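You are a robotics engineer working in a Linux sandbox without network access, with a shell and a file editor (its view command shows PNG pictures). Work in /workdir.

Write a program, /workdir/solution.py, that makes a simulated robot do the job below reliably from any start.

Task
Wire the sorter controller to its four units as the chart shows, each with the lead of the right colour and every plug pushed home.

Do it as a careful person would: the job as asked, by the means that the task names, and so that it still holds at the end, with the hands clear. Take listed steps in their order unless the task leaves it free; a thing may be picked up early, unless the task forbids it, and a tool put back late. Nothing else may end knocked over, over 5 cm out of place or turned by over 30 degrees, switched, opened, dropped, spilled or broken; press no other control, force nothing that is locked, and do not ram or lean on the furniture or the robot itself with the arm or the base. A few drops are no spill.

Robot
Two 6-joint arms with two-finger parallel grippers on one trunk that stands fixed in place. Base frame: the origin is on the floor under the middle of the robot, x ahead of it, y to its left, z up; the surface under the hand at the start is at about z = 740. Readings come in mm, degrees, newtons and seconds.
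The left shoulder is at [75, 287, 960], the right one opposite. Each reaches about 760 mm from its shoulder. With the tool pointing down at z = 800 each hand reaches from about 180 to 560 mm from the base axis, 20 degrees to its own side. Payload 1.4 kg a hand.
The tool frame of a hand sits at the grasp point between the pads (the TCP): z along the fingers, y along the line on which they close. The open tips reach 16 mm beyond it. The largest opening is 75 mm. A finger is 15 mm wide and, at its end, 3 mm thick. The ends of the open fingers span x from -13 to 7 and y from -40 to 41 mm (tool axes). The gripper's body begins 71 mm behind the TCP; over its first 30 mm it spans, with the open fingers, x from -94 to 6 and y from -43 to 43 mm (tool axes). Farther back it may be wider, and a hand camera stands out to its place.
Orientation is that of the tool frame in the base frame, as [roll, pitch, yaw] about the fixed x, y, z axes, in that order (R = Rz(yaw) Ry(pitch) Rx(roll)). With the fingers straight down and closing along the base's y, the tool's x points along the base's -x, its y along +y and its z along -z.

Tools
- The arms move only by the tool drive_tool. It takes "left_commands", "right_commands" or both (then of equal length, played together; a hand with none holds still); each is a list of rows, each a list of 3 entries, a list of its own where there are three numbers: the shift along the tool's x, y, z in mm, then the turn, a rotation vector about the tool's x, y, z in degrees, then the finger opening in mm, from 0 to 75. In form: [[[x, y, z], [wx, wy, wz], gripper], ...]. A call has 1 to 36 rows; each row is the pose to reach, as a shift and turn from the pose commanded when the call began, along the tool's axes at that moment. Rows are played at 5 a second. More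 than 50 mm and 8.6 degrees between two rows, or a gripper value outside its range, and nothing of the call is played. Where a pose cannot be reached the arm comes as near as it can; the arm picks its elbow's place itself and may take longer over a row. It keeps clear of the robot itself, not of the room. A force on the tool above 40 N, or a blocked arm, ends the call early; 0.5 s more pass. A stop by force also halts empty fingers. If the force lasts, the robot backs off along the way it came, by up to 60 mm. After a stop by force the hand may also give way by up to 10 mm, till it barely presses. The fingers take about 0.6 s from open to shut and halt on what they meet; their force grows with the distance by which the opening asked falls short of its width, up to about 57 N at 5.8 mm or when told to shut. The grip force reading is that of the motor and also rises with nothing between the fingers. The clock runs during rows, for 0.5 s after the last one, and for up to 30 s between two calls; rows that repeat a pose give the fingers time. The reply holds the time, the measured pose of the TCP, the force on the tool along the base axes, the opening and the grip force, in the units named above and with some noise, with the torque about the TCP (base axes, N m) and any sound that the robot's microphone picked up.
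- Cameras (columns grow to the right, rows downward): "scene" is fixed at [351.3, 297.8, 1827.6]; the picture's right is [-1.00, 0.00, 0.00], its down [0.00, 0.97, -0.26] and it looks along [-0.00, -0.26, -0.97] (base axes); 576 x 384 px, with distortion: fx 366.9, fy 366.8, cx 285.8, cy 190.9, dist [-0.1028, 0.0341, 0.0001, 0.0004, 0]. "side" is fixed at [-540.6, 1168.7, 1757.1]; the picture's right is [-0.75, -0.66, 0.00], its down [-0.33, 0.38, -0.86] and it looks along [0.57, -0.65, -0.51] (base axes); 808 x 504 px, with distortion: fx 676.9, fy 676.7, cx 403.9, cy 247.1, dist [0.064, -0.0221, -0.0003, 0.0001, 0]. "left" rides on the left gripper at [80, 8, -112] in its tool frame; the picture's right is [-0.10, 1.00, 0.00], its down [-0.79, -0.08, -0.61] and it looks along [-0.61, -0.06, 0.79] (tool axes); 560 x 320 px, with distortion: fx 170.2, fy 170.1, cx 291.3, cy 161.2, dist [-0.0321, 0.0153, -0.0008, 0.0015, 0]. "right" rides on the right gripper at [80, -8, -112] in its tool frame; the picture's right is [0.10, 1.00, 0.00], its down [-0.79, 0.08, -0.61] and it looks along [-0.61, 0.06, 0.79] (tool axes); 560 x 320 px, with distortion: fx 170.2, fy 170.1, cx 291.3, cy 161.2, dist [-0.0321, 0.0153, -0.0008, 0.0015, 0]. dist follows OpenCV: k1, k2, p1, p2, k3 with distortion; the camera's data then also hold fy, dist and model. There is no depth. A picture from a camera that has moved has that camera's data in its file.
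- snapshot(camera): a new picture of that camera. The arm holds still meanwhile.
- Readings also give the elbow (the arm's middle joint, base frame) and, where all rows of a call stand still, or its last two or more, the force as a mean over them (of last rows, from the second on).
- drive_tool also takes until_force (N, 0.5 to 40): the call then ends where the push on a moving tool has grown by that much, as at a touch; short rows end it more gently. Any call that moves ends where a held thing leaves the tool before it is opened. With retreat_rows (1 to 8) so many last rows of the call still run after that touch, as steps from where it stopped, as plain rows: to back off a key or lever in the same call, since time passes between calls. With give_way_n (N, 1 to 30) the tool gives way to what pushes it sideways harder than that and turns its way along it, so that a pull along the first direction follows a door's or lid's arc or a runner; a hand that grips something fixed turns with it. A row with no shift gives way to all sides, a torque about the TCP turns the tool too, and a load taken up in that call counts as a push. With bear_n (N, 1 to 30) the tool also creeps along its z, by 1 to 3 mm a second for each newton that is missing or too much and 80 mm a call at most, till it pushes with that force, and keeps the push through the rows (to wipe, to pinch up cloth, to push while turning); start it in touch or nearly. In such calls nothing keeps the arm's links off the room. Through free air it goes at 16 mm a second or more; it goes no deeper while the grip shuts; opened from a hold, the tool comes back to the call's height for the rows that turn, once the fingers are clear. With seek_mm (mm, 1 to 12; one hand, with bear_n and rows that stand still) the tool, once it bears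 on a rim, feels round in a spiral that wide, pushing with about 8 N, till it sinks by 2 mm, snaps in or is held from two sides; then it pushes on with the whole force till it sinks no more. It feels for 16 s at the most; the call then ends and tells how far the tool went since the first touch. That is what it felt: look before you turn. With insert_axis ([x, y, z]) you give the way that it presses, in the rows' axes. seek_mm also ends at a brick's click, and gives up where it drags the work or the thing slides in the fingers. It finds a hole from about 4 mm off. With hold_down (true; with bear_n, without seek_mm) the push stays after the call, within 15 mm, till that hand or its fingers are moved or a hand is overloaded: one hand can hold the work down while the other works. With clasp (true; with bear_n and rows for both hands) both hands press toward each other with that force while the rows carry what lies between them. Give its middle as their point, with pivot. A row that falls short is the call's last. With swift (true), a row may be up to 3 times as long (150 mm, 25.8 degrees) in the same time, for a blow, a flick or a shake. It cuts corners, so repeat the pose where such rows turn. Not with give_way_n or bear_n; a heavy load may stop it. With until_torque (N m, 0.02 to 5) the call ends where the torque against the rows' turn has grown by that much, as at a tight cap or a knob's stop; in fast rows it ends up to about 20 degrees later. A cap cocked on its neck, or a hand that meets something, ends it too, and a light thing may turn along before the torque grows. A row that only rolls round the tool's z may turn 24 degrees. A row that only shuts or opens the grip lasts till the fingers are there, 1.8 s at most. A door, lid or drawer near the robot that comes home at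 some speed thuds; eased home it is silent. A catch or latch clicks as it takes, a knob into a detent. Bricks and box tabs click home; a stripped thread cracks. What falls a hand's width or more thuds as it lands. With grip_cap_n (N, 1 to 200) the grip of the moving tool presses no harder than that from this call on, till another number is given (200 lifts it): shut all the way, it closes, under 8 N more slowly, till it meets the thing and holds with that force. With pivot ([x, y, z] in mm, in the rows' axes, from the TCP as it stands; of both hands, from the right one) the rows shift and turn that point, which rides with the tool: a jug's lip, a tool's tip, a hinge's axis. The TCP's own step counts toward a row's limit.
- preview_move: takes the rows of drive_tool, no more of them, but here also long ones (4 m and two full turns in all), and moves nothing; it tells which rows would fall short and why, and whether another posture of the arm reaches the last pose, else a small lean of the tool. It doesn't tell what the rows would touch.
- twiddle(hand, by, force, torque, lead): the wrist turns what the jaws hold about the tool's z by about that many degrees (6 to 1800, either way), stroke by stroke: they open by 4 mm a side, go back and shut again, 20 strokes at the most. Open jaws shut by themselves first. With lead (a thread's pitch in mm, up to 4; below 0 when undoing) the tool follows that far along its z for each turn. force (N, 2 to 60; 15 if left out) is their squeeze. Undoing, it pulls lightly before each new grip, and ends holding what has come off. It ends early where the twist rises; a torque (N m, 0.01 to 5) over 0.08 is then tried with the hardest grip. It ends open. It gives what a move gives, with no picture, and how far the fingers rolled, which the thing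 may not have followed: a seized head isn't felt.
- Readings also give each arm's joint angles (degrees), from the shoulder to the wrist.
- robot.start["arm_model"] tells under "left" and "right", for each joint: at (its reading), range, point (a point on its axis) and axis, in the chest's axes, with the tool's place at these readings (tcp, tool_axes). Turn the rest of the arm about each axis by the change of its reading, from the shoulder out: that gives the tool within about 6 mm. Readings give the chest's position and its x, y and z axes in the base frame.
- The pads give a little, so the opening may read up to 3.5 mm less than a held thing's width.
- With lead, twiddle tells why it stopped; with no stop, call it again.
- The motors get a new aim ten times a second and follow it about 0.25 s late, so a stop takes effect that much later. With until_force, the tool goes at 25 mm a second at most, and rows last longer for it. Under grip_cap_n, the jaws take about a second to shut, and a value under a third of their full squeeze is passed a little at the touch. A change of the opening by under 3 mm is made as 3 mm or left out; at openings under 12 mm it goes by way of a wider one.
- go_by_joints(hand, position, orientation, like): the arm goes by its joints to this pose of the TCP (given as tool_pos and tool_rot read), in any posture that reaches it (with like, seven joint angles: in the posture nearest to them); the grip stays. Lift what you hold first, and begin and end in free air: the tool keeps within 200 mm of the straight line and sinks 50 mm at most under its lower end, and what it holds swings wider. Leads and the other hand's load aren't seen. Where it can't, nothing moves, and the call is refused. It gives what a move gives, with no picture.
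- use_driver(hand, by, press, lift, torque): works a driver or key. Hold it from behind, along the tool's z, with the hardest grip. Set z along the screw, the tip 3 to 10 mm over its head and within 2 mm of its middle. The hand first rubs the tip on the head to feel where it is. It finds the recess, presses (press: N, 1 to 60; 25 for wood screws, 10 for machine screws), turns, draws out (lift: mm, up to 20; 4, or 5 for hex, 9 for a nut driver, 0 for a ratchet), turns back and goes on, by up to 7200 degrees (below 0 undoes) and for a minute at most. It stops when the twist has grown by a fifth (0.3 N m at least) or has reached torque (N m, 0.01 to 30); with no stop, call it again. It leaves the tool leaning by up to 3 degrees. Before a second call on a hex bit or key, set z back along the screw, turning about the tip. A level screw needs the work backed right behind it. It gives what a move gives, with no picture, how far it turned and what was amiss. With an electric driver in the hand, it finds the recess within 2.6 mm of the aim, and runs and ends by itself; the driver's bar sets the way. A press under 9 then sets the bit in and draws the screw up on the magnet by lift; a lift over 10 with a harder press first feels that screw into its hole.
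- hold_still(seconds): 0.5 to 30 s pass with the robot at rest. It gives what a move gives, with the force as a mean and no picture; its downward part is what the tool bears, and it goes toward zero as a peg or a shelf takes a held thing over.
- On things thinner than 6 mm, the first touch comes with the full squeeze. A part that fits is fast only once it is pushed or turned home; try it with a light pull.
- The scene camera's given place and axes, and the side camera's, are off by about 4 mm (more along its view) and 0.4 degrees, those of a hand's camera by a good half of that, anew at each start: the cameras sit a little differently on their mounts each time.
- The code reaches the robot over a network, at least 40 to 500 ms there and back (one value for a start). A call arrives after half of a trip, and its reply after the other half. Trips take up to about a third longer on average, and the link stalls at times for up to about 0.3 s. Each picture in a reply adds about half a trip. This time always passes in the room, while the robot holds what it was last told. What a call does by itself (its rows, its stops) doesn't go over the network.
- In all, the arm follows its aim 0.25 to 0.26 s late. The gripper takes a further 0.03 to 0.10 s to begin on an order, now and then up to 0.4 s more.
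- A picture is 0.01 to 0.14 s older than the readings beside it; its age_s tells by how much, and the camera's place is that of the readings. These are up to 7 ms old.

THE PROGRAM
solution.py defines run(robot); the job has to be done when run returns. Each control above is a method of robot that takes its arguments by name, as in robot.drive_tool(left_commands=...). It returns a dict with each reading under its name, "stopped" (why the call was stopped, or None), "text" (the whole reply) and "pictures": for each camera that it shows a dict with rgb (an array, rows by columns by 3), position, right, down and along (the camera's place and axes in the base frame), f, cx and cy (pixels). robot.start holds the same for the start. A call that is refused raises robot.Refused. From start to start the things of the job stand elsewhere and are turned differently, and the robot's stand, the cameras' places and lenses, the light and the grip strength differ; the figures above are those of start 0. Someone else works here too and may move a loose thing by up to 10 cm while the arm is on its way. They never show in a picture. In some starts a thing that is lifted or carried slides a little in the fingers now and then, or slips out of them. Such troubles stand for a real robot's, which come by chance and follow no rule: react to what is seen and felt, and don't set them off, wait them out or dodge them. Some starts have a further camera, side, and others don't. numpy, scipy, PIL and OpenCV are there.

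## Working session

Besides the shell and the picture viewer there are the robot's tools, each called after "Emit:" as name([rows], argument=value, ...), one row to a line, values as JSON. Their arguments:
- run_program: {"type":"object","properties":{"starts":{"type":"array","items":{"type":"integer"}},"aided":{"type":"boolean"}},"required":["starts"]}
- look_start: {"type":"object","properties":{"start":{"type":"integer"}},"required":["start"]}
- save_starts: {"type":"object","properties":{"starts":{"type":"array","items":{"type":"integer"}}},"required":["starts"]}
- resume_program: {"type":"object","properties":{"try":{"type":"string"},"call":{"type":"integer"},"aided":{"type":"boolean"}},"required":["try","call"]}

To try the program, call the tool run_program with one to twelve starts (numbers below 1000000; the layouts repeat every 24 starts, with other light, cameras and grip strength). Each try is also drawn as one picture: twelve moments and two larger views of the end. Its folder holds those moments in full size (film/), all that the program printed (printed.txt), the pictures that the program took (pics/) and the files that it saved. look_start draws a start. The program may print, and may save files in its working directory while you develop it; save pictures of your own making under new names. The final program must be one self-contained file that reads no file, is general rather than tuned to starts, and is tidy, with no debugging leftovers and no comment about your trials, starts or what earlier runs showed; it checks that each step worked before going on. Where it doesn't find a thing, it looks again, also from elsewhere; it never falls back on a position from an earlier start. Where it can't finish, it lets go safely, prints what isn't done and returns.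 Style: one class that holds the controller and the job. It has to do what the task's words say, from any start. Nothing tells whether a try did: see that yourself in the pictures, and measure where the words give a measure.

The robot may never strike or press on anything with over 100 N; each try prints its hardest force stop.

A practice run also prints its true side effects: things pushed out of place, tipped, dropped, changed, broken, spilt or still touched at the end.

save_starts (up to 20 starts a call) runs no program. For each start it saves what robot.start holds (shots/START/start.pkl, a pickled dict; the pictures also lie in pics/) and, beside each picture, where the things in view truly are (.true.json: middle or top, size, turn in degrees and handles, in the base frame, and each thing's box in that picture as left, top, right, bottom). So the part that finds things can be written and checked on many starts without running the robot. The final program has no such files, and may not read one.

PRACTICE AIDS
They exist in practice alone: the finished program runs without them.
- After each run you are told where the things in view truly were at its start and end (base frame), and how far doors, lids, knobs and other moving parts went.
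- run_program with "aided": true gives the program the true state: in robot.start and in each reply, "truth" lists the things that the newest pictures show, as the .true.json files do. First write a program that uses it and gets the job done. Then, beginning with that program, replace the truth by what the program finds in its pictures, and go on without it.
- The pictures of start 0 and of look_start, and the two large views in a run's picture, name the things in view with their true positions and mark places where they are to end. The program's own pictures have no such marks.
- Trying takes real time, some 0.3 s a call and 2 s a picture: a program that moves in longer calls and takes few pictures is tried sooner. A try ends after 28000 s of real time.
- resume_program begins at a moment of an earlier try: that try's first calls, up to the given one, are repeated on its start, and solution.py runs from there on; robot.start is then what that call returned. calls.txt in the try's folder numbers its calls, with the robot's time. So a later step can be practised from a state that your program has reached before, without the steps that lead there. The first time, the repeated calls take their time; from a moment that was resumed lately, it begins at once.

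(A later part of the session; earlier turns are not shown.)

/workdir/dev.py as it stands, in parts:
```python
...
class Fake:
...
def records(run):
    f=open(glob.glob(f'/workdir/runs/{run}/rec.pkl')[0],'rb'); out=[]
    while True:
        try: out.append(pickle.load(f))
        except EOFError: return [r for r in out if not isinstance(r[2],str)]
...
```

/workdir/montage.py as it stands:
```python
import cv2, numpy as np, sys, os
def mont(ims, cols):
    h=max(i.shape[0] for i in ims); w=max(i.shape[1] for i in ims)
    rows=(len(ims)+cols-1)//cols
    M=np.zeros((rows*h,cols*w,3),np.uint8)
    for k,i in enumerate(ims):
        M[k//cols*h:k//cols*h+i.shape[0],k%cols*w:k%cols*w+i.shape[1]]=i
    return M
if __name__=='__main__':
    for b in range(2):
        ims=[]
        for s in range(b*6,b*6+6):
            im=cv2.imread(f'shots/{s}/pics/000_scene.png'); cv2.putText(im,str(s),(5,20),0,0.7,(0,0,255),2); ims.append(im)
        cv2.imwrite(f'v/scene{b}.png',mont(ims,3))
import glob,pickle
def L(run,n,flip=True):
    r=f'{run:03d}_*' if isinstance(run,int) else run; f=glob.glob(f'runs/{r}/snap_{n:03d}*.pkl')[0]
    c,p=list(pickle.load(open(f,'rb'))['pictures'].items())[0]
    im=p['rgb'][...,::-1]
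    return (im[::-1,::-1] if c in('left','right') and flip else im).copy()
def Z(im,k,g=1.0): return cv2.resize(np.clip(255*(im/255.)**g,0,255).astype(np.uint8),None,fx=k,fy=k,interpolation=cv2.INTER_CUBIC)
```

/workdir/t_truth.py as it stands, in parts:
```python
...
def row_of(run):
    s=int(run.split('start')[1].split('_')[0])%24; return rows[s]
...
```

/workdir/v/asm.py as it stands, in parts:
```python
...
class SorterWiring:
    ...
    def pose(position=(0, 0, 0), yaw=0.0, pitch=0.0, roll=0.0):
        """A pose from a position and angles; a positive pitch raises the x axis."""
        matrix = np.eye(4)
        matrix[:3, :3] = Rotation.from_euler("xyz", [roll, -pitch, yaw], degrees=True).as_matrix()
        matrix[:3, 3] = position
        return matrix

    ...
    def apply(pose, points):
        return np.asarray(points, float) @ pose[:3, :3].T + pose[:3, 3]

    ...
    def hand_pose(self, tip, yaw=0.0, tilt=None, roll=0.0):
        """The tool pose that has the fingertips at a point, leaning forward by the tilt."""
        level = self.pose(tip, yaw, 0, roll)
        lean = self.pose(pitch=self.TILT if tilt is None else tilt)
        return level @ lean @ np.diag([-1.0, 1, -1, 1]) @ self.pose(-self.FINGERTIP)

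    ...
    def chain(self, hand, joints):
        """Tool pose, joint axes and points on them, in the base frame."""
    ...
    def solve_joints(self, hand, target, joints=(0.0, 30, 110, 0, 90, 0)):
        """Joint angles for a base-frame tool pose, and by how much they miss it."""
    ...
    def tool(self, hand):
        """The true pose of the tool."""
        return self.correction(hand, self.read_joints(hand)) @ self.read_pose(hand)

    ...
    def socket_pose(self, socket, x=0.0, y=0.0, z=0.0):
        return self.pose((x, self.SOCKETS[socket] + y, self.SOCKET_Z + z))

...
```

View /workdir/v/a.png

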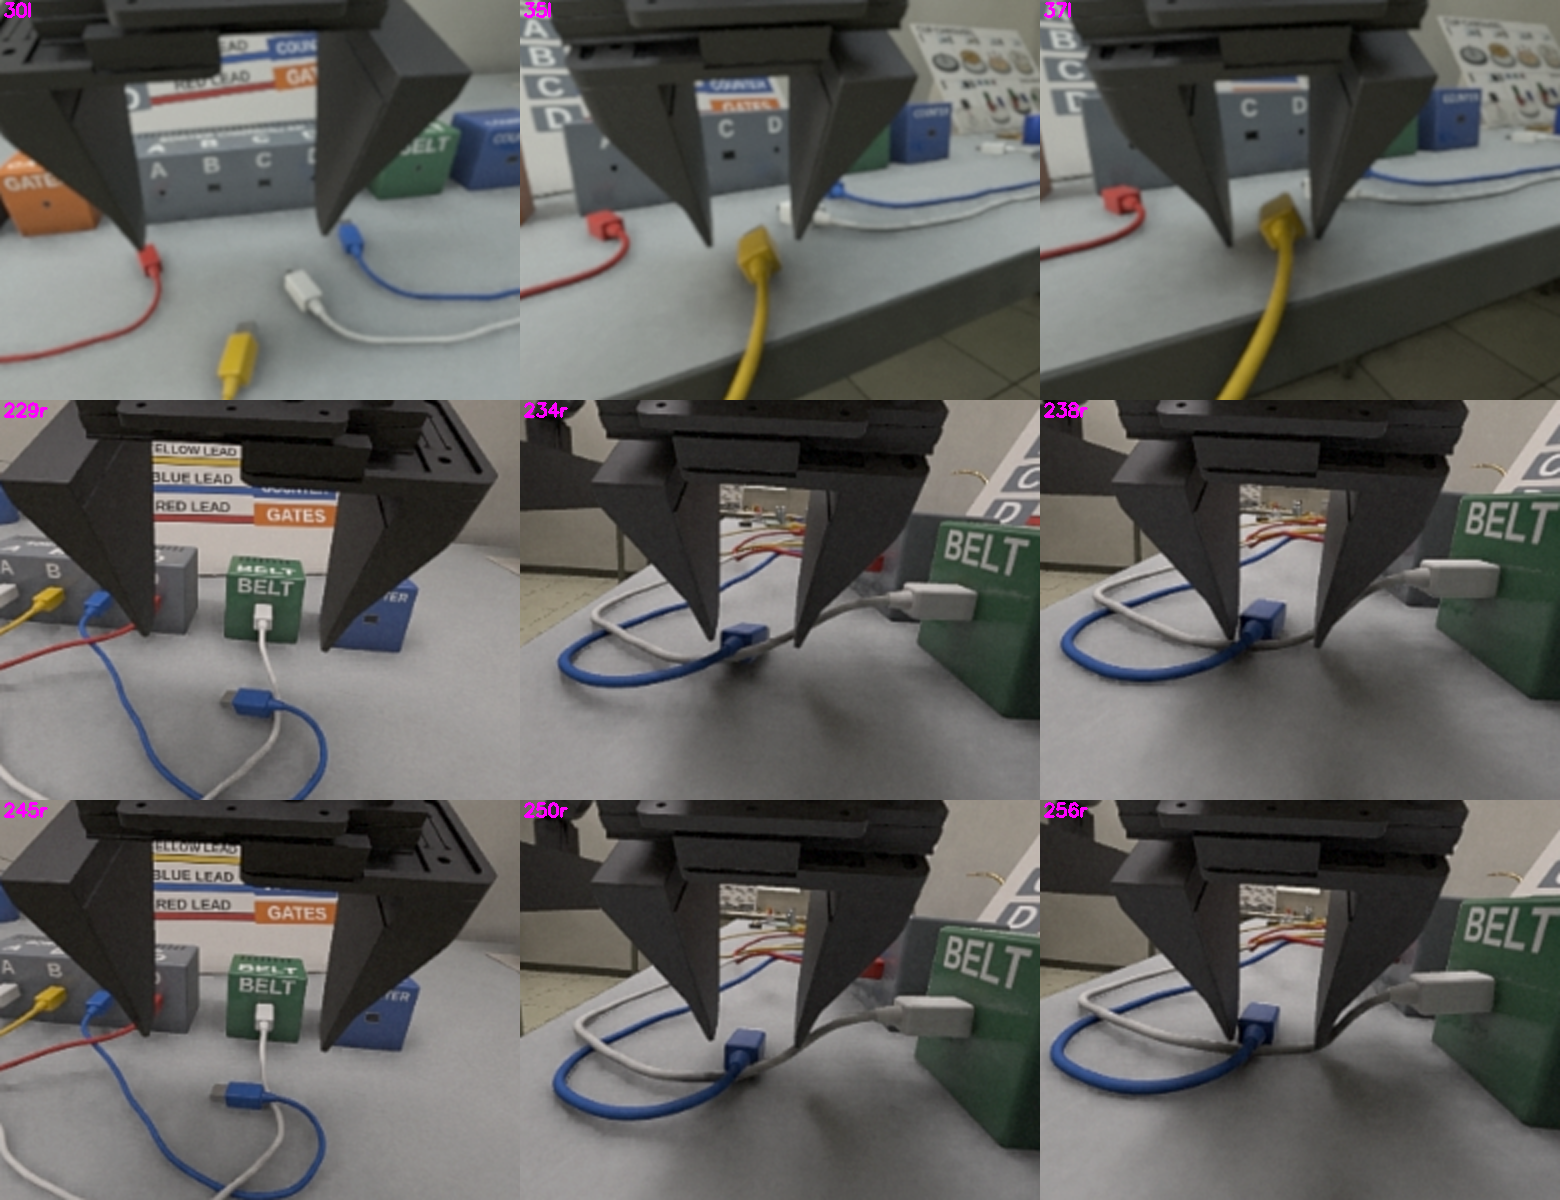

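```bash
cd /workdir && cat > t_give.py <<'E'
from views import *
from scipy.spatial.transform import Rotation as Ro
for run in ('018_start8','018_start2'):
    R=records(run); J=S(Fake(R[0][2])); r=row_of(run); J.row=S.pose((r[0],r[1],740))
    print(run,r)
    for s in S.SOCKETS:
        for hand in S.HANDS:
          if (S.SOCKETS[s]>-30 if hand=='left' else S.SOCKETS[s]<30):
            out=[]
            for tilt in (30,38,46):
                T=J.row@J.hand_pose(S.apply(J.socket_pose(s),S.GRIP),0,tilt); q,_=J.solve_joints(hand,T); tool,axes,points=J.chain(hand,q)
                pin=S.apply(J.row@J.socket_pose(s),(12,0,0))
                g=np.degrees(np.cross(axes,pin-points)@np.array([27.,0,0])/1000/S.STIFFNESS); C=J.chain(hand,q+g)[0]
                out.append('%s %.0f/%.0f° %.0fmm'%(g.round(),np.linalg.norm(g@axes),np.degrees(Ro.from_matrix(C[:3,:3]@tool[:3,:3].T).magnitude()),np.linalg.norm(C[:3,3]-tool[:3,3])))
                if tilt==38: qq=q
            print(s,hand[0],qq.round(),*out,sep=' | ')
E
python3 t_give.py; cat t_stop.py; python3 t_push.py '018*' | grep -E "SENSOR|COUNTER" | cut -c1-330 | head -40
```

```text
018_start8 (483, 54.6)
SENSOR | l | [ -8.  24. 131. -13.  85.  -6.] | [  1.  -3.  -8. -37.  -3.  -0.] 49/49° 246mm | [  1.  -3.  -8. -35.  -3.  -0.] 47/47° 239mm | [  1.  -3.  -8. -32.  -2.  -0.] 44/44° 225mm
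GATES | l | [ 10.  24. 130. -12.  96.   8.] | [ -1.  -3.  -8. -37.   4.  -0.] 48/48° 245mm | [ -1.  -3.  -8. -35.   4.  -0.] 46/46° 237mm | [ -1.  -3.  -8. -32.   3.  -0.] 43/43° 223mm
A | l | [ 27.  30. 120.  -4. 107.  22.] | [ -3.  -3.  -7. -34.  11.  -0.] 46/46° 226mm | [ -3.  -3.  -7. -31.  10.  -0.] 43/44° 216mm | [ -3.  -3.  -7. -29.   9.  -0.] 40/40° 200mm
B | l | [ 34.  34. 112.   1. 110.  28.] | [ -4.  -3.  -6. -32.  13.  -0.] 44/44° 216mm | [ -4.  -3.  -6. -30.  12.  -0.] 42/42° 205mm | [ -4.  -3.  -6. -27.  11.  -0.] 39/39° 188mm
B | r | [ 49.  55.  72.  26. 118.  42.] | [ -7.  -2.  -4. -26.  19.   0.] 39/40° 197mm | [ -7.  -2.  -4. -24.  18.   0.] 37/38° 186mm | [ -7.  -2.  -4. -21.  16.   0.] 35/35° 171mm
C | l | [ 40.  39. 102.   7. 113.  33.] | [ -5.  -3.  -6. -30.  15.  -0.] 43/43° 208mm | [ -5.  -3.  -6. -28.  14.  -0.] 40/41° 195mm | [ -5.  -3.  -6. -25.  13.  -0.] 37/37° 179mm
C | r | [ 45.  47.  88.  17. 116.  38.] | [ -6.  -3.  -5. -28.  17.   0.] 41/41° 200mm | [ -6.  -2.  -5. -25.  16.   0.] 39/39° 188mm | [ -6.  -2.  -5. -23.  15.   0.] 36/36° 172mm
D | r | [ 40.  40. 100.   9. 114.  34.] | [ -5.  -3.  -6. -30.  15.   0.] 42/43° 206mm | [ -5.  -3.  -6. -27.  15.   0.] 40/40° 194mm | [ -5.  -3.  -6. -25.  13.   0.] 37/37° 178mm
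BELT | r | [ 27.  30. 120.  -5. 106.  22.] | [ -3.  -3.  -7. -34.  11.   0.] 46/46° 226mm | [ -3.  -3.  -7. -32.  10.   0.] 43/44° 216mm | [ -3.  -3.  -7. -29.   9.   0.] 40/40° 200mm
COUNTER | r | [ 11.  24. 130. -12.  97.   9.] | [ -1.  -3.  -8. -37.   4.   0.] 48/48° 244mm | [ -1.  -3.  -8. -34.   4.   0.] 46/46° 236mm | [ -1.  -3.  -8. -32.   4.   0.] 43/43° 223mm
018_start2 (533, -95.4)
SENSOR | l | [ 16.  34. 114.  -5. 100.  12.] | [ -2.  -3.  -7. -36.   6.   0.] 47/48° 240mm | [ -2.  -3.  -7. -34.   6.   0.] 45/45° 233mm | [ -2.  -3.  -8. -31.   5.   0.] 42/42° 220mm
GATES | l | [ 29.  40. 101.   4. 107.  24.] | [ -4.  -3.  -6. -33.  11.   0.] 45/45° 223mm | [ -4.  -3.  -6. -31.  10.   0.] 43/43° 214mm | [ -4.  -3.  -6. -28.   9.   0.] 40/40° 200mm
A | l | [ 40.  53.  77.  20. 113.  34.] | [ -6.  -3.  -5. -30.  16.   0.] 42/42° 208mm | [ -6.  -3.  -5. -27.  14.   0.] 40/40° 198mm | [ -6.  -3.  -5. -25.  13.   0.] 37/37° 184mm
B | l | [ 44.  62.  59.  30. 116.  38.] | [ -7.  -3.  -4. -28.  17.   0.] 40/41° 203mm | [ -7.  -3.  -4. -26.  16.   0.] 38/39° 194mm | [ -7.  -2.  -4. -23.  14.   0.] 36/36° 181mm
B | r | [ 31.  42.  98.   7. 109.  26.] | [ -4.  -3.  -6. -33.  12.   0.] 44/45° 220mm | [ -4.  -3.  -6. -30.  11.   0.] 42/42° 211mm | [ -4.  -3.  -6. -28.  10.   0.] 39/39° 197mm
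C | l | [ 48.  79.  25.  49. 117.  41.] | [ -8.  -2.  -3. -26.  19.   2.] 40/41° 198mm | [ -8.  -2.  -3. -24.  17.   0.] 37/38° 191mm | [ -8.  -2.  -4. -22.  15.   0.] 35/35° 181mm
C | r | [ 25.  38. 106.   1. 105.  21.] | [ -3.  -3.  -7. -34.  10.   0.] 46/46° 228mm | [ -3.  -3.  -7. -32.   9.   0.] 44/44° 220mm | [ -3.  -3.  -7. -29.   8.   0.] 41/41° 206mm
D | r | [ 19.  35. 112.  -3. 102.  15.] | [ -3.  -3.  -7. -36.   7.   0.] 47/47° 236mm | [ -3.  -3.  -7. -33.   7.   0.] 45/45° 229mm | [ -3.  -3.  -7. -30.   6.   0.] 42/42° 216mm
BELT | r | [  3.  31. 118.  -8.  92.   2.] | [ -0.  -4.  -8. -37.   1.   0.] 49/49° 247mm | [ -0.  -4.  -8. -35.   1.   0.] 46/46° 241mm | [ -0.  -4.  -8. -32.   1.   0.] 44/44° 229mm
COUNTER | r | [-13.  33. 116.  -6.  82. -10.] | [  2.  -3.  -7. -37.  -5.   0.] 48/48° 242mm | [  2.  -3.  -8. -34.  -5.   0.] 46/46° 235mm | [  2.  -3.  -8. -31.  -4.   0.] 43/43° 223mm
from dev import *
import sys,re
from scipy.spatial.transform import Rotation as Ro
out=[]
for run in sorted(os.path.basename(d) for p in sys.argv[1:] for d in glob.glob(f'runs/{p}')):
    f=open(f'runs/{run}/rec.pkl','rb'); R=[]
    while True:
        try: R.append(pickle.load(f))
        except EOFError: break
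    L=open(f'runs/{run}/log.txt').read().splitlines()
    for l in L:
        w=l.split()
        if len(w)>2 and w[1]=='push' and w[2].isdigit():
            n=int(w[0]); name,kw,o=R[n]
            if name!='drive_tool': continue
            k=[k for k in kw if k.endswith('commands')][0]; rows=kw[k]; h=k[:-9]
            sh=np.array([np.linalg.norm(r[0]) for r in rows]); tu=np.array([np.linalg.norm(r[1]) for r in rows])
            m=re.search(r'row (\d+)',o['stopped'] or '')
            out.append((int(w[2]),bool(o['stopped']),run[4:],n,len(rows),m and m[1],sh.round().astype(int).tolist(),tu.round().astype(int).tolist(),round(o['t']-[r for r in R[:n] if not isinstance(r[2],str) and 't' in r[2]][-1][2]['t'],1),'snap' in str(o.get('heard'))))
for o in sorted(out,key=lambda o:o[:2]):
    if o[0]>22 or o[1]: print(*o)
print(len([o for o in out if o[0]==22]))
for o in [o for o in out if o[0]==22][:4]: print(*o)
start10 SENSOR p22:-4.5(0,-2) p27!:0.5(0,-2)
start13 SENSOR p22:-5.5(-1,-5) p27:-4.5(0,-4) p27!S:-2.5(0,-2) p16:-0.5(0,-4)
start13 COUNTER p22:-4.5(-1,2) p27!:-0.5(0,1)
start15 COUNTER p22:-6.5(1,4) p27:-4.5(1,4) p27S:-4.5(1,3) p16:-4.5(1,5) p27!S:-3.5(0,-4) p16:-0.5(1,5)
start16 SENSOR p22:-5.5(0,-4) p27:-4.5(0,-5) p27!S:-2.5(0,-5) p16:-1.5(1,-4)
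start16 COUNTER p22:-5.5(1,3) p27!:-0.5(0,2)
start18 SENSOR p22:-3.5(1,1) p27!:0.5(0,0)
start18 COUNTER p22:-5.5(0,3) p27:-4.5(0,2) p27!S:-1.5(0,3) p16:-0.5(0,3)
start2 COUNTER p22:-6.5(0,-6) p27:-6.5(1,-8) p27S:-6.5(1,-7) p16:-6.5(1,-6) p27S:-6.5(0,-11) p16:-5.5(0,-2)
start21 COUNTER p22S:-5.5(0,3) p16:-4.5(0,2) p27S:-3.5(0,2) p16:-2.5(0,2) p27!S:-1.5(0,2) p16:-0.5(0,3)
start22 COUNTER p22:-8.5(0,12) p27:-7.5(1,10) p27S:-5.5(1,2) p16:-6.5(0,6) p27!S:-0.5(0,1) p16:-0.5(1,-7)
start22 SENSOR p22:-3.5(-1,-3) p27!:-0.5(-1,-3)
start23 COUNTER p22:-4.5(0,1) p27!:-0.5(0,0)
start8 SENSOR p22:-6.5(-1,-5) p27:-7.5(-1,-6) p27S:-6.5(-1,-5) p16:-6.5(-1,-5) p27S:- p16:-5.5(-1,-2)
start8 COUNTER p22:-10.5(-1,2) p22:-6.5(-1,3) p27:-5.5(-1,2) p27S:-13.5(0,0) p16:- p27S:- p16:-
start8 COUNTER p22:-4.5(-1,2) p27!:-0.5(0,1)
SENSOR true -0.5 n 11 -0.9..0.1 mean -0.25 | SENSOR true 0.5 n 12 -1.2..0.3 mean -0.34 | SENSOR true 1.5 n 3 0.2..0.4 mean 0.30 | SENSOR true 5.5 n 1 4.5..4.5 mean 4.50 | 
COUNTER true 0.5 n 36 -0.6..1.1 mean 0.30 | COUNTER true 5.5 n 1 5.1..5.1 mean 5.10 | 
```

```bash
cd /workdir && python3 t_stop.py '018*' | cut -c1-260; sed -n '/^184 ==/,/^216 ==/p' runs/018_start21/log.txt | cut -c1-160
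```

```text
22 True start21 200 13 9 [14, 37, 65, 94, 123, 146, 170, 170, 137, 105, 72, 40, 13] [1, 6, 11, 17, 22, 27, 32, 32, 25, 19, 12, 6, 2] 2.5 False
27 False start10 54 14 None [18, 48, 78, 108, 138, 162, 186, 186, 153, 119, 85, 51, 31, 12] [3, 9, 15, 21, 27, 32, 37, 37, 30, 23, 16, 9, 5, 1] 3.6 True
27 False start10 79 13 None [25, 51, 77, 106, 136, 160, 184, 184, 150, 118, 84, 50, 13] [4, 9, 15, 21, 27, 32, 37, 37, 30, 23, 16, 9, 1] 3.4 True
27 False start10 278 14 None [18, 52, 87, 120, 155, 180, 206, 206, 169, 133, 94, 55, 32, 11] [3, 10, 16, 23, 30, 35, 40, 40, 32, 25, 18, 10, 5, 1] 3.5 True
27 False start10 302 14 None [19, 56, 93, 129, 166, 206, 206, 174, 143, 114, 86, 58, 34, 12] [3, 10, 17, 24, 31, 39, 39, 33, 27, 21, 16, 10, 6, 1] 3.5 True
27 False start13 51 14 None [17, 47, 78, 108, 138, 163, 188, 188, 153, 119, 84, 50, 30, 11] [3, 9, 15, 21, 27, 32, 37, 37, 30, 23, 16, 9, 5, 1] 3.4 True
27 False start13 76 14 None [22, 50, 79, 110, 141, 167, 193, 193, 157, 122, 86, 51, 31, 11] [4, 10, 15, 22, 28, 33, 38, 38, 31, 24, 16, 9, 5, 1] 3.4 True
27 False start13 151 14 None [19, 54, 90, 126, 163, 205, 205, 172, 140, 112, 83, 55, 31, 8] [4, 10, 17, 24, 31, 39, 39, 33, 26, 21, 15, 10, 5, 1] 3.4 False
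27 False start13 202 15 None [24, 59, 93, 129, 165, 187, 210, 210, 176, 142, 114, 87, 59, 35, 12] [4, 11, 17, 24, 31, 35, 40, 40, 33, 26, 21, 16, 10, 6, 1] 3.6 True
27 False start15 72 13 None [22, 49, 76, 105, 135, 159, 184, 184, 150, 117, 83, 49, 11] [4, 9, 15, 21, 27, 32, 37, 37, 30, 23, 16, 9, 1] 3.3 True
27 False start15 168 14 None [18, 53, 88, 123, 158, 181, 205, 205, 170, 136, 96, 56, 33, 11] [3, 10, 17, 24, 30, 35, 40, 40, 33, 26, 18, 10, 6, 1] 3.4 True
27 False start15 217 14 None [24, 56, 89, 124, 160, 183, 207, 207, 172, 138, 96, 55, 31, 9] [5, 11, 17, 24, 30, 35, 39, 39, 33, 26, 18, 10, 5, 1] 3.4 False
27 False start16 127 14 None [20, 57, 94, 131, 169, 207, 207, 176, 145, 116, 87, 59, 34, 10] [4, 11, 18, 25, 32, 39, 39, 33, 27, 22, 16, 10, 6, 1] 3.4 False
27 False start16 209 14 None [21, 55, 90, 126, 162, 186, 210, 210, 175, 139, 98, 56, 33, 10] [4, 10, 17, 24, 30, 35, 39, 39, 33, 26, 18, 10, 5, 1] 3.4 True
27 False start18 131 13 None [17, 41, 66, 91, 117, 138, 160, 160, 130, 101, 71, 41, 7] [4, 9, 13, 19, 24, 28, 33, 33, 26, 20, 14, 8, 1] 3.2 False
27 False start18 132 28 None [11, 35, 59, 85, 111, 132, 154, 142, 136, 132, 131, 141, 148, 154, 161, 160, 166, 170, 171, 172, 170, 164, 157, 128, 98, 68, 38, 5] [3, 8, 12, 18, 23, 27, 32, 32, 33, 33, 33, 34, 34, 33, 33, 31, 31, 30, 30, 31, 31, 32, 33, 26, 20, 
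27 False start18 199 15 None [22, 58, 93, 129, 165, 187, 208, 208, 175, 143, 115, 87, 59, 35, 12] [4, 11, 17, 24, 31, 35, 39, 39, 33, 27, 21, 16, 10, 6, 1] 3.6 True
27 False start18 229 14 None [26, 56, 85, 116, 148, 173, 198, 198, 163, 128, 93, 57, 37, 16] [3, 10, 16, 22, 28, 33, 39, 39, 31, 24, 17, 9, 5, 1] 3.6 True
27 False start18 255 14 None [27, 60, 94, 130, 167, 207, 207, 175, 144, 115, 87, 59, 35, 12] [5, 11, 17, 24, 32, 39, 39, 33, 27, 21, 16, 10, 6, 1] 3.5 False
27 False start2 52 14 None [23, 54, 86, 120, 154, 179, 205, 205, 169, 133, 93, 54, 32, 11] [4, 10, 16, 23, 30, 35, 40, 40, 32, 25, 17, 10, 5, 1] 3.4 True
27 False start2 80 14 None [26, 57, 88, 122, 157, 182, 207, 207, 171, 135, 95, 55, 33, 11] [5, 11, 16, 23, 30, 35, 40, 40, 32, 25, 18, 10, 5, 1] 3.4 True
27 False start2 255 14 None [18, 56, 94, 132, 171, 205, 205, 175, 146, 117, 88, 59, 34, 10] [4, 11, 18, 26, 33, 39, 39, 34, 28, 22, 17, 11, 6, 1] 3.4 False
27 False start21 30 14 None [21, 51, 81, 111, 142, 167, 192, 192, 157, 123, 88, 53, 34, 15] [3, 9, 15, 21, 27, 33, 38, 38, 30, 23, 16, 9, 5, 1] 3.7 True
27 False start21 56 14 None [19, 50, 81, 112, 144, 169, 195, 195, 159, 124, 88, 52, 32, 12] [3, 9, 16, 22, 28, 33, 38, 38, 31, 24, 17, 9, 5, 1] 3.7 True
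27 False start22 72 14 None [22, 53, 85, 116, 148, 174, 200, 200, 164, 128, 92, 56, 35, 16] [3, 9, 15, 22, 28, 33, 38, 38, 31, 24, 17, 9, 5, 1] 3.6 True
27 False start22 191 14 None [13, 47, 81, 115, 148, 175, 202, 202, 164, 127, 88, 50, 28, 7] [3, 9, 15, 22, 28, 33, 38, 38, 31, 24, 16, 9, 5, 1] 3.4 False
27 False start22 249 15 None [23, 59, 95, 132, 169, 190, 212, 212, 179, 146, 117, 89, 61, 37, 13] [4, 11, 17, 24, 31, 35, 40, 40, 33, 27, 21, 16, 10, 6, 1] 3.6 True
27 False start23 174 13 None [21, 48, 76, 105, 135, 159, 183, 183, 150, 116, 82, 49, 11] [4, 9, 15, 21, 27, 32, 37, 37, 30, 23, 16, 9, 1] 3.3 True
27 False start23 198 15 None [21, 57, 92, 128, 165, 186, 207, 207, 174, 142, 113, 85, 58, 34, 11] [4, 10, 17, 24, 31, 35, 39, 39, 33, 26, 21, 16, 10, 6, 1] 3.6 True
27 False start23 298 13 None [16, 46, 76, 105, 134, 158, 182, 182, 149, 116, 82, 49, 11] [3, 9, 15, 21, 27, 32, 37, 37, 30, 23, 16, 9, 1] 3.3 True
27 False start4 46 13 None [20, 48, 75, 104, 133, 156, 180, 180, 147, 115, 82, 50, 13] [3, 9, 14, 20, 26, 31, 36, 36, 29, 22, 15, 9, 1] 3.5 True
27 False start8 96 13 None [19, 42, 66, 92, 118, 139, 161, 161, 131, 102, 72, 42, 9] [3, 8, 13, 18, 24, 28, 33, 33, 26, 20, 14, 8, 1] 3.2 False
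27 False start8 97 28 None [9, 34, 60, 86, 112, 133, 155, 143, 136, 131, 130, 143, 148, 154, 162, 170, 176, 180, 182, 176, 167, 158, 150, 121, 92, 62, 32, 3] [2, 8, 13, 18, 23, 28, 32, 33, 33, 33, 33, 34, 34, 34, 33, 33, 32, 32, 32, 32, 31, 32, 32, 26, 20, 13,
27 False start8 98 28 None [8, 35, 63, 89, 115, 136, 157, 179, 189, 188, 190, 190, 185, 169, 154, 141, 130, 123, 120, 134, 142, 153, 166, 137, 107, 77, 47, 13] [2, 7, 12, 18, 23, 27, 32, 32, 31, 30, 29, 30, 31, 31, 32, 33, 33, 34, 34, 35, 35, 34, 33, 27, 21, 1
27 False start8 126 14 None [19, 50, 82, 113, 145, 170, 196, 196, 161, 125, 89, 53, 32, 13] [3, 10, 16, 22, 28, 34, 39, 39, 32, 24, 17, 9, 5, 1] 3.5 True
27 False start8 151 15 None [16, 53, 90, 126, 163, 184, 204, 204, 172, 140, 112, 84, 56, 32, 8] [4, 10, 17, 24, 31, 35, 39, 39, 33, 27, 21, 16, 10, 6, 1] 3.9 True
27 False start8 176 14 None [18, 56, 94, 132, 171, 204, 204, 175, 147, 117, 88, 59, 34, 10] [4, 11, 18, 26, 33, 39, 39, 34, 28, 22, 17, 11, 6, 1] 3.5 False
27 False start8 283 14 None [19, 54, 89, 124, 159, 183, 206, 206, 171, 137, 97, 56, 33, 10] [4, 10, 17, 24, 31, 35, 40, 40, 33, 26, 18, 10, 6, 1] 3.5 False
27 False start8 312 14 None [22, 56, 89, 124, 159, 183, 207, 207, 171, 137, 96, 56, 33, 11] [4, 10, 17, 23, 30, 35, 39, 39, 32, 26, 18, 10, 5, 1] 3.4 True
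27 True start13 152 29 10 [8, 46, 84, 121, 158, 200, 196, 195, 195, 195, 206, 206, 207, 207, 200, 201, 201, 201, 205, 205, 204, 204, 171, 139, 110, 82, 53, 29, 5] [3, 9, 16, 23, 30, 38, 41, 43, 44, 44, 45, 44, 42, 39, 36, 34, 33, 32, 34, 35, 37, 39, 33, 27, 21
27 True start15 218 29 10 [6, 43, 81, 117, 153, 176, 200, 196, 195, 192, 191, 204, 207, 207, 208, 209, 202, 202, 202, 204, 206, 205, 201, 166, 131, 89, 48, 24, 2] [2, 9, 16, 22, 29, 34, 38, 40, 42, 43, 44, 45, 44, 42, 39, 37, 34, 33, 32, 34, 35, 37, 39, 32, 25
27 True start15 220 29 14 [28, 60, 93, 129, 165, 188, 211, 212, 213, 213, 213, 216, 216, 216, 215, 206, 198, 190, 188, 201, 209, 216, 218, 183, 148, 106, 65, 41, 17] [5, 11, 18, 25, 31, 36, 40, 37, 33, 31, 30, 32, 34, 37, 41, 44, 46, 47, 47, 48, 47, 45, 41, 35
27 True start16 128 29 9 [14, 48, 83, 121, 159, 197, 202, 202, 202, 201, 205, 201, 197, 198, 198, 198, 198, 198, 202, 202, 202, 202, 171, 139, 110, 81, 52, 28, 4] [3, 10, 16, 24, 31, 38, 41, 43, 45, 45, 45, 43, 40, 38, 36, 34, 33, 32, 34, 35, 37, 39, 33, 27, 2
27 True start18 256 29 9 [7, 45, 83, 120, 157, 198, 194, 193, 192, 192, 203, 204, 205, 206, 205, 200, 200, 200, 203, 204, 203, 202, 170, 138, 109, 80, 52, 27, 4] [2, 9, 16, 23, 30, 38, 40, 42, 44, 44, 45, 43, 41, 39, 37, 34, 33, 32, 33, 35, 37, 39, 33, 27, 21,
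27 True start2 256 29 9 [13, 49, 84, 123, 162, 196, 200, 200, 199, 199, 201, 195, 196, 196, 196, 196, 197, 197, 201, 201, 201, 201, 171, 142, 112, 82, 53, 28, 4] [4, 10, 17, 24, 31, 38, 41, 43, 44, 45, 44, 42, 40, 38, 36, 34, 33, 32, 34, 35, 37, 39, 33, 28, 22
27 True start2 258 29 12 [19, 58, 96, 134, 173, 207, 208, 208, 208, 208, 213, 213, 213, 213, 212, 211, 201, 201, 212, 214, 207, 208, 178, 149, 120, 90, 61, 35, 10] [4, 12, 19, 26, 34, 40, 36, 33, 31, 30, 32, 34, 37, 41, 45, 48, 49, 50, 50, 48, 44, 40, 35, 29, 
27 True start21 202 14 9 [18, 54, 90, 125, 161, 185, 209, 209, 173, 138, 97, 56, 33, 10] [4, 11, 18, 24, 31, 36, 40, 40, 33, 27, 19, 11, 6, 2] 2.7 False
27 True start21 204 29 10 [19, 54, 90, 125, 161, 185, 209, 215, 214, 212, 210, 214, 212, 209, 210, 210, 210, 210, 210, 215, 215, 215, 215, 179, 144, 102, 61, 38, 15] [4, 11, 18, 24, 31, 36, 40, 44, 46, 46, 47, 46, 45, 43, 40, 38, 36, 35, 34, 36, 37, 39, 41, 34
27 True start22 192 29 24 [16, 48, 80, 113, 147, 174, 201, 188, 181, 176, 174, 187, 192, 199, 207, 215, 217, 217, 217, 209, 205, 204, 196, 158, 121, 82, 43, 21, 2] [3, 9, 15, 21, 27, 32, 38, 38, 39, 40, 40, 41, 40, 39, 38, 37, 36, 34, 34, 34, 35, 36, 37, 30, 2
27 True start22 194 29 20 [25, 56, 87, 120, 153, 180, 208, 225, 226, 227, 225, 220, 216, 212, 203, 189, 177, 168, 164, 179, 188, 200, 214, 176, 138, 100, 61, 39, 17] [5, 11, 16, 23, 29, 34, 39, 38, 35, 33, 31, 32, 34, 37, 39, 41, 42, 43, 43, 44, 43, 42, 40, 33
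27 True start8 177 29 9 [12, 48, 84, 123, 161, 194, 198, 198, 198, 198, 201, 196, 194, 194, 194, 194, 194, 194, 199, 199, 199, 198, 170, 141, 111, 81, 52, 26, 4] [3, 10, 17, 24, 32, 38, 41, 43, 44, 45, 44, 42, 40, 38, 36, 34, 32, 32, 33, 35, 37, 39, 33, 28, 22
27 True start8 179 29 12 [19, 58, 96, 135, 173, 206, 206, 206, 206, 206, 211, 211, 211, 211, 210, 209, 201, 201, 212, 213, 206, 207, 178, 149, 120, 90, 61, 35, 10] [4, 12, 19, 26, 34, 40, 36, 33, 31, 30, 32, 34, 37, 41, 45, 48, 49, 50, 50, 48, 44, 40, 35, 29, 
27 True start8 284 29 10 [5, 41, 78, 113, 148, 172, 196, 200, 197, 189, 187, 197, 203, 203, 196, 197, 197, 197, 197, 201, 201, 201, 200, 165, 131, 90, 49, 26, 4] [2, 9, 16, 22, 29, 34, 38, 42, 43, 43, 43, 44, 44, 42, 38, 36, 34, 33, 32, 34, 35, 37, 39, 32, 26,
27 True start8 286 29 9 [19, 54, 89, 124, 159, 182, 205, 206, 207, 207, 208, 210, 210, 209, 208, 204, 192, 185, 183, 196, 203, 210, 211, 177, 143, 102, 61, 38, 14] [5, 11, 18, 25, 31, 36, 40, 37, 33, 31, 31, 32, 34, 38, 41, 45, 46, 47, 48, 48, 47, 45, 41, 35, 
112
22 False start10 30 13 None [14, 33, 57, 81, 106, 126, 147, 147, 119, 91, 63, 36, 13] [1, 6, 10, 15, 20, 25, 29, 29, 23, 17, 11, 5, 1] 3.4 True
22 False start10 53 13 None [15, 33, 56, 80, 103, 123, 143, 143, 116, 89, 62, 36, 14] [1, 6, 10, 15, 20, 24, 28, 28, 23, 17, 11, 5, 1] 3.3 False
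22 False start10 78 13 None [15, 34, 56, 79, 103, 123, 142, 142, 115, 88, 61, 35, 12] [2, 6, 11, 15, 20, 24, 28, 28, 22, 17, 11, 6, 1] 3.3 False
22 False start10 155 13 None [13, 37, 63, 88, 114, 136, 157, 157, 128, 99, 69, 40, 10] [1, 6, 11, 16, 21, 25, 30, 30, 24, 18, 12, 6, 2] 3.3 False
184 == connect COUNTER 371.7
184 pick {'hand': 'right', 'tilt': 38, 'slant': 1, 'opening': 34, 'aside': 0, 'roll': 0} 0.03
187    follow 0.76 [-22.0 -344.1 6.8][-36.2 0.6 -0.2]0.85 [-21.7 -344.3 6.7][-36.0 0.9 -0.5]0.89 2.04
189    follow 0.77 [-21.8 -343.7 6.9][-36.1 0.7 -0.1]0.93 [-22.0 -343.5 7.0][-36.1 1.1 -0.5]0.92 1.99
191    miss [3.1 0.2 1.7] [-1.5, 0.8, 1.3]
192    shut 15.0 57.0
193    grip [0.3 0.0 0.4] [-0.1 -0.1 0.0] 0.87 tip [-18.3 -0.9 -4.5] row 0.92
193    suits [5.6 33.3 76.5]
195    grip [0.1 0.0 -0.8] [0.0 -2.3 0.1] 0.80 tip [-18.2 -0.4 -4.4] row 0.65
195    suits [7.4 33.4 79.4]
198    trim [0.7 -1.1 0.5]
199    feel 0 [-0.2 0.4 0.2] [2.6 2.3 1.5]
200    STOP stopped in row 9 (right hand): the force on the tool passed its limit at 40 N (the readings are from after the stop); the commanded pose is now the 
200    push 22 0 [8.5 -0.0 -0.8] set()
201    push 16 0.0 [9.3 -1.3 -0.9] set()
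202    STOP stopped in row 9 (right hand): the arm was blocked; the commanded pose is now the measured one
202    push 27 0 [10.7 -0.2 -0.7] set()
203    push 16 0.0 [11.9 0.4 -1.1] set()
204    heard snap
204    STOP stopped in row 10 (right hand): the arm was blocked; the commanded pose is now the measured one
204    push 27 6 [11.7 0.1 -0.4] {'snap'}
205    push 16 0.0 [14.5 0.5 -0.5] {'snap'}
211    seat COUNTER 1.0 0.88 0.00 row 0.77
214 view left [-124.6 240.1 115.8] 0.75 y*2.3(-68,258,8,0) r*2.0(-51,212,9,0)
216 view left [-149.2 255.9 114.7] 0.78 y*2.2(-68,257,8,0) r*2.1(-51,212,9,0)
216 == connect SENSOR 436.9
```

```bash
cd /workdir && cat t_push.py; python3 t_push.py '017*' '018*' | grep '^start' | python3 -c "
import sys,re,collections,numpy as np
D=collections.defaultdict(list)
for l in sys.stdin:
    w=l.split(); m=re.search(r'p22[!S]*:(\S+?)\((\S+?),(\S+?)\)',l)
    if m: D[w[1]].append(int(m[3]))
for s,v in D.items(): print(s,np.round(np.mean(v),1),np.round(np.std(v),1),sorted(v))
"
```

```text
from dev import *
from t_truth import row_of
import sys,re,collections
SO={"SENSOR": 290.0, "GATES": 185.0, "A": 75.0, "B": 25.0,"C": -25.0, "D": -75.0, "BELT": -185.0, "COUNTER": -290.0}
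def raw(run):
    f=open(f'runs/{run}/rec.pkl','rb'); R=[]
    while True:
        try: R.append(pickle.load(f))
        except EOFError: return R
def at(o,row,s):
    for t in o.get('truth',[]):
        if 'plug' in t['name']:
            c=np.array(t['centre'])-(row[0],row[1],740)
            if abs(c[1]-SO[s])<5 and c[2]>32 and c[0]>-26: return (c[0]-(-9 if s in('A','D','BELT','GATES') else -7.5),t['yaw']+90,t['tilt']-90)
if __name__=='__main__':
  G=[]; plain=collections.Counter()
  for run in sorted(os.path.basename(d) for p in sys.argv[1:] for d in glob.glob(f'runs/{p}')):
    R=raw(run); row=row_of(run); cur=None; seq=[]
    def flush():
        if len(seq)==1 and '!' in seq[0]: plain[seq[0].split('(')[0]]+=1
        elif seq: print(run[4:],cur,*seq)
        seq.clear()
    for l in open(f'runs/{run}/log.txt'):
        w=l.split()
        if len(w)>2 and w[1]=='==': flush(); cur=w[-2]
        if len(w)>2 and w[1]=='push' and w[2].isdigit():
            n=int(w[0]); o=R[n][2]; a=at(o,row,cur)
            seq.append('p%s%s%s:'%(w[2],'!'*('snap' in str(o.get('heard'))),'S'*bool(o['stopped']))+('%g(%g,%g)'%a if a else '-'))
        if len(w)>2 and w[1]=='seat':
            a=at(R[int(w[0])][2],row,w[2])
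            if a and float(w[4])>.55: G.append((w[2],-a[0],float(w[3]),float(w[4])))
    flush()
  print(plain)
  for s in SO:
    for g in sorted({x[1] for x in G if x[0]==s}):
        A=np.array([x[2] for x in G if x[0]==s and x[1]==g]); print(s,'true',g,'n',len(A),'%.1f..%.1f mean %.2f'%(A.min(),A.max(),A.mean()),end=' | ')
    print()
B -0.8 2.2 [-6, -4, -3, -2, -2, -2, -1, -1, 0, 0, 1, 1, 1, 1, 2, 2]
COUNTER 1.5 3.4 [-6, -4, -2, -2, 0, 0, 1, 1, 1, 1, 2, 2, 2, 2, 3, 3, 3, 3, 3, 3, 4, 12]
SENSOR -2.2 2.4 [-5, -5, -5, -4, -3, -2, -2, -2, -2, 0, 1, 3]
C 1.5 2.7 [-3, -2, -1, 0, 0, 1, 1, 1, 1, 2, 2, 2, 2, 3, 3, 3, 10]
GATES 2.6 3.9 [0, 1, 1, 1, 1, 2, 12]
BELT 3.0 1.6 [1, 2, 4, 5]
A -0.3 7.1 [-10, 2, 7]
D 8.0 0.0 [8]
```

```bash
cd /workdir && grep -H " shut " runs/01[2-8]*/log.txt | awk '$3<14.4||$3>15.5' | sed 's/runs\///; s/\/log.txt//' | tr '\n' ';'; echo; grep -c " shut " runs/01[2-8]*/log.txt | awk -F: '{s+=$2} END{print s}'; sed -n '/^86 ==/,/^180 ==/p' runs/018_start10/log.txt | cut -c1-150 | grep -v "suits\|view\|heard"; python3 t_truth.py 018_start10 red 86 180
```

```text
012_start12:10 shut tip [-54.8 -383.9 4.1]  F [-1.0, 1.5, 0.6] w 14.6  ;012_start19:10 shut tip [-62.9 392.6 3.2]  F [-0.4, -0.2, 0.5] w 14.6  ;012_start2:10 shut tip [-105.2 442.7 2.6]  F [-1.2, 0.5, 1.1] w 15.0  ;012_start20:10 shut tip [-116.8 -429.8 3.2]  F [-1.6, 0.5, 2.5] w 14.8  ;017_start17:184    shut 25.7 0.1;018_start22:38    shut 19.2 50.8;018_start22:50    shut 18.5 51.7;018_start22:136    shut 19.0 50.8;018_start8:241    shut 0.3 53.4;
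371
86 == connect D 156.2
86 pick {'hand': 'left', 'tilt': 38, 'slant': 1, 'opening': 34, 'aside': 0, 'roll': -12} 0.36
91    follow 0.90 [-46.8 64.9 6.9][-9.2 -1.0 -0.1]0.56 [-50.4 65.0 7.0][-10.8 0.2 -0.5]0.53 1.67
93    follow 0.81 [-46.7 63.6 7.0][-10.4 -1.0 -0.2]0.53 [-49.2 63.9 7.2][-12.1 -1.0 -0.4]0.48 1.69
95    miss [4.6 -1.0 7.0] [-1.4, 0.2, 0.4]
97    miss [2.9 -0.8 5.4] [0.6, 0.6, 1.6]
99    miss [1.3 0.3 4.0] [-0.6, 0.6, 0.8]
100    shut 14.7 56.9
101    grip [0.1 0.0 0.3] [0.1 0.1 -0.1] 0.63 tip [-22.4 0.1 -3.5] row 0.78
103    grip [0.2 0.3 1.4] [-0.1 4.4 0.0] 0.52 tip [-22.9 0.7 -3.2] row 0.76
106    trim [-3.1 14.5 -4.7]
107    feel 0 [-9.0 20.7 -9.2] [-4.5 26.3 -3.4]
108    feel 2.5 [-4.5 26.3 -3.4] [-5.0 21.0 -5.6]
109    feel -2.5 [-5.0 21.0 -5.6] [-2.5 25.6 -7.4]
110    feel 5 [-2.5 25.6 -7.4] [-4.2 21.3 -4.4]
111    feel -5 [-4.2 21.3 -4.4] [-2.4 25.1 -10.2]
113    grip [-0.0 -0.1 -0.0] [0.0 -7.3 0.1] 0.52 tip [-22.3 -0.7 -6.0] row 0.85
116    trim [-2.5 13.5 -4.0]
117    feel 0 [-6.7 19.8 -10.9] [-1.9 25.9 -3.5]
118    feel 2.5 [-1.9 25.9 -3.5] [-2.9 21.6 -6.7]
119    feel -2.5 [-2.9 21.6 -6.7] [-0.8 25.2 -8.1]
120    feel 5 [-0.8 25.2 -8.1] [-2.6 21.5 -6.3]
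121    feel -5 [-2.6 21.5 -6.3] [-0.8 25.1 -10.8]
122 put down [-45.0 -75.0 8.0] 41
134 == connect D 272.9
134 pick {'hand': 'right', 'tilt': 38, 'slant': 1, 'opening': 30, 'aside': -2, 'roll': 0} 0.00
137    follow 0.83 [-34.2 -64.5 7.1][-9.4 -0.7 -0.1]0.51 [-28.5 -67.4 12.1][-14.8 10.2 -0.1]0.70 2.03
139    follow 0.76 [-36.8 -65.7 7.1][-15.8 0.1 0.3]0.42 [-28.9 -65.4 12.3][-8.7 9.0 -0.4]0.51 1.87
141    miss [2.8 -0.5 4.8] [-1.1, 0.1, 2.7]
143    miss [2.0 -0.5 2.6] [-0.8, -0.7, 3.8]
145    miss [1.7 -1.0 1.9] [-0.4, -0.2, 2.7]
146    shut 15.0 57.0
147    grip [-0.0 -0.2 0.0] [0.1 0.1 0.0] 0.40 tip [-21.5 -0.2 -4.9] row 0.68
149    grip [-0.1 0.7 0.1] [-0.3 5.0 0.0] 0.49 tip [-21.8 -4.9 -3.2] row 0.74
152    trim [-0.4 1.0 -0.1]
153    feel 0 [0.4 -1.1 0.2] [16.0 13.3 14.0]
154    feel 2.5 [16.0 13.3 14.0] [20.5 -3.8 6.3]
155    push 22 0 [19.2 -5.8 6.0] set()
156    feel -2.5 [19.2 -5.8 6.0] [18.4 3.2 0.9]
157    push 22 0 [19.4 2.4 0.2] set()
158    feel 5 [19.4 2.4 0.2] [19.6 -4.9 5.9]
159    feel -5 [19.6 -4.9 5.9] [18.5 4.0 -0.2]
161    grip [0.1 0.4 -1.7] [0.1 1.0 0.0] 0.52 tip [-21.7 -4.9 -2.8] row 0.77
164    trim [-0.8 0.3 -1.3]
165    feel 0 [0.1 -1.0 0.9] [16.0 12.9 13.2]
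166    feel 2.5 [16.0 12.9 13.2] [19.7 -3.4 5.4]
167    push 22 0 [18.5 -5.0 5.2] set()
168    feel -2.5 [18.5 -5.0 5.2] [17.5 2.1 0.3]
169    push 22 0 [18.5 1.1 -0.2] set()
170    feel 5 [18.5 1.1 -0.2] [19.5 -4.4 5.9]
171    feel -5 [19.5 -4.4 5.9] [17.6 2.6 -0.9]
172    push 22 0 [18.3 2.3 -1.7] set()
173 put down [-45.0 -75.0 8.0] 37
180 == connect BELT 382.2
94 r(-52,68,8|-7,-5) ; 100 r(-51,66,9|-14,0) ; 102 r(-109,261,7|23,0) r(-46,-50,27|1,-1) ; 104 r(-108,259,7|27,0) r(-28,-51,31|1,-7) ; 106 r(-108,258,7|28,0) r(-24,-53,31|1,-8) ; 107 r(-109,255,7|26,0) r(-23,-51,34|1,-5) ; 108 r(-21,-54,33|2,-6) ; 109 r(-21,-52,30|1,-5) ; 110 r(-109,253,7|26,0) r(-21,-53,34|2,-7) ; 111 r(-21,-52,27|1,-5) ; 112 r(-112,252,7|20,0) r(-46,-54,26|1,-5) ; 114 r(-111,254,7|23,0) r(-27,-53,31|1,1) ; 116 r(-111,254,7|26,0) r(-22,-55,28|1,-1) ; 117 r(-20,-53,33|1,2) ; 118 r(-19,-54,31|2,1) ; 119 r(-19,-53,29|1,2) ; 120 r(-111,252,7|26,0) r(-19,-54,32|2,1) ; 121 r(-19,-53,26|1,2) ; 122 r(-112,251,7|18,0) r(-47,-55,27|1,2) ; 123 r(-117,253,7|20,0) r(-51,-55,19|1,2) ; 125 r(-47,-54,12|2,3) ; 126 r(-46,-57,9|-4,-7) ; 127 r(-118,253,7|16,0) r(-55,-62,25|-10,10) ; 138 r(-53,-61,21|-8,14) ; 140 r(-49,-57,17|-6,10) ; 142 r(-50,-55,15|-4,9) ; 146 r(-54,-61,16|-10,8) ; 148 r(-121,246,7|28,0) r(-61,-73,41|0,8) ; 150 r(-120,241,7|33,0) r(-38,-77,47|0,7) ; 152 r(-120,241,7|36,0) r(-29,-79,48|0,7) ; 153 r(-121,235,7|28,0) r(-13,-67,60|-1,11) ; 154 r(-119,234,7|39,0) r(-11,-81,52|1,9) ; 155 r(-12,-83,54|0,7) ; 156 r(-120,232,7|34,0) r(-12,-76,48|0,7) ; 158 r(-119,233,7|39,0) r(-11,-82,52|1,8) ; 159 r(-120,231,7|32,0) r(-11,-75,47|0,8) ; 160 r(-124,232,7|24,0) r(-59,-80,42|0,8) ; 162 r(-39,-76,47|1,6) ; 164 r(-123,232,7|32,0) r(-29,-79,51|1,6) ; 165 r(-125,231,7|28,0) r(-13,-68,61|-1,10) ; 166 r(-124,231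,7|39,0) r(-11,-81,53|1,8) ; 167 r(-12,-84,56|0,6) ; 168 r(-125,230,7|35,0) r(-12,-78,50|-1,6) ; 170 r(-124,230,7|38,0) r(-11,-82,55|1,7) ; 171 r(-124,228,7|33,0) r(-12,-77,49|0,6) ; 173 r(-129,229,7|24,0) r(-59,-81,45|0,7) ; 174 r(-131,230,7|20,0) r(-65,-80,34|0,7) ; 176 r(-65,-79,18|1,7) ; 177 r(-65,-82,17|-2,9) ; 
```

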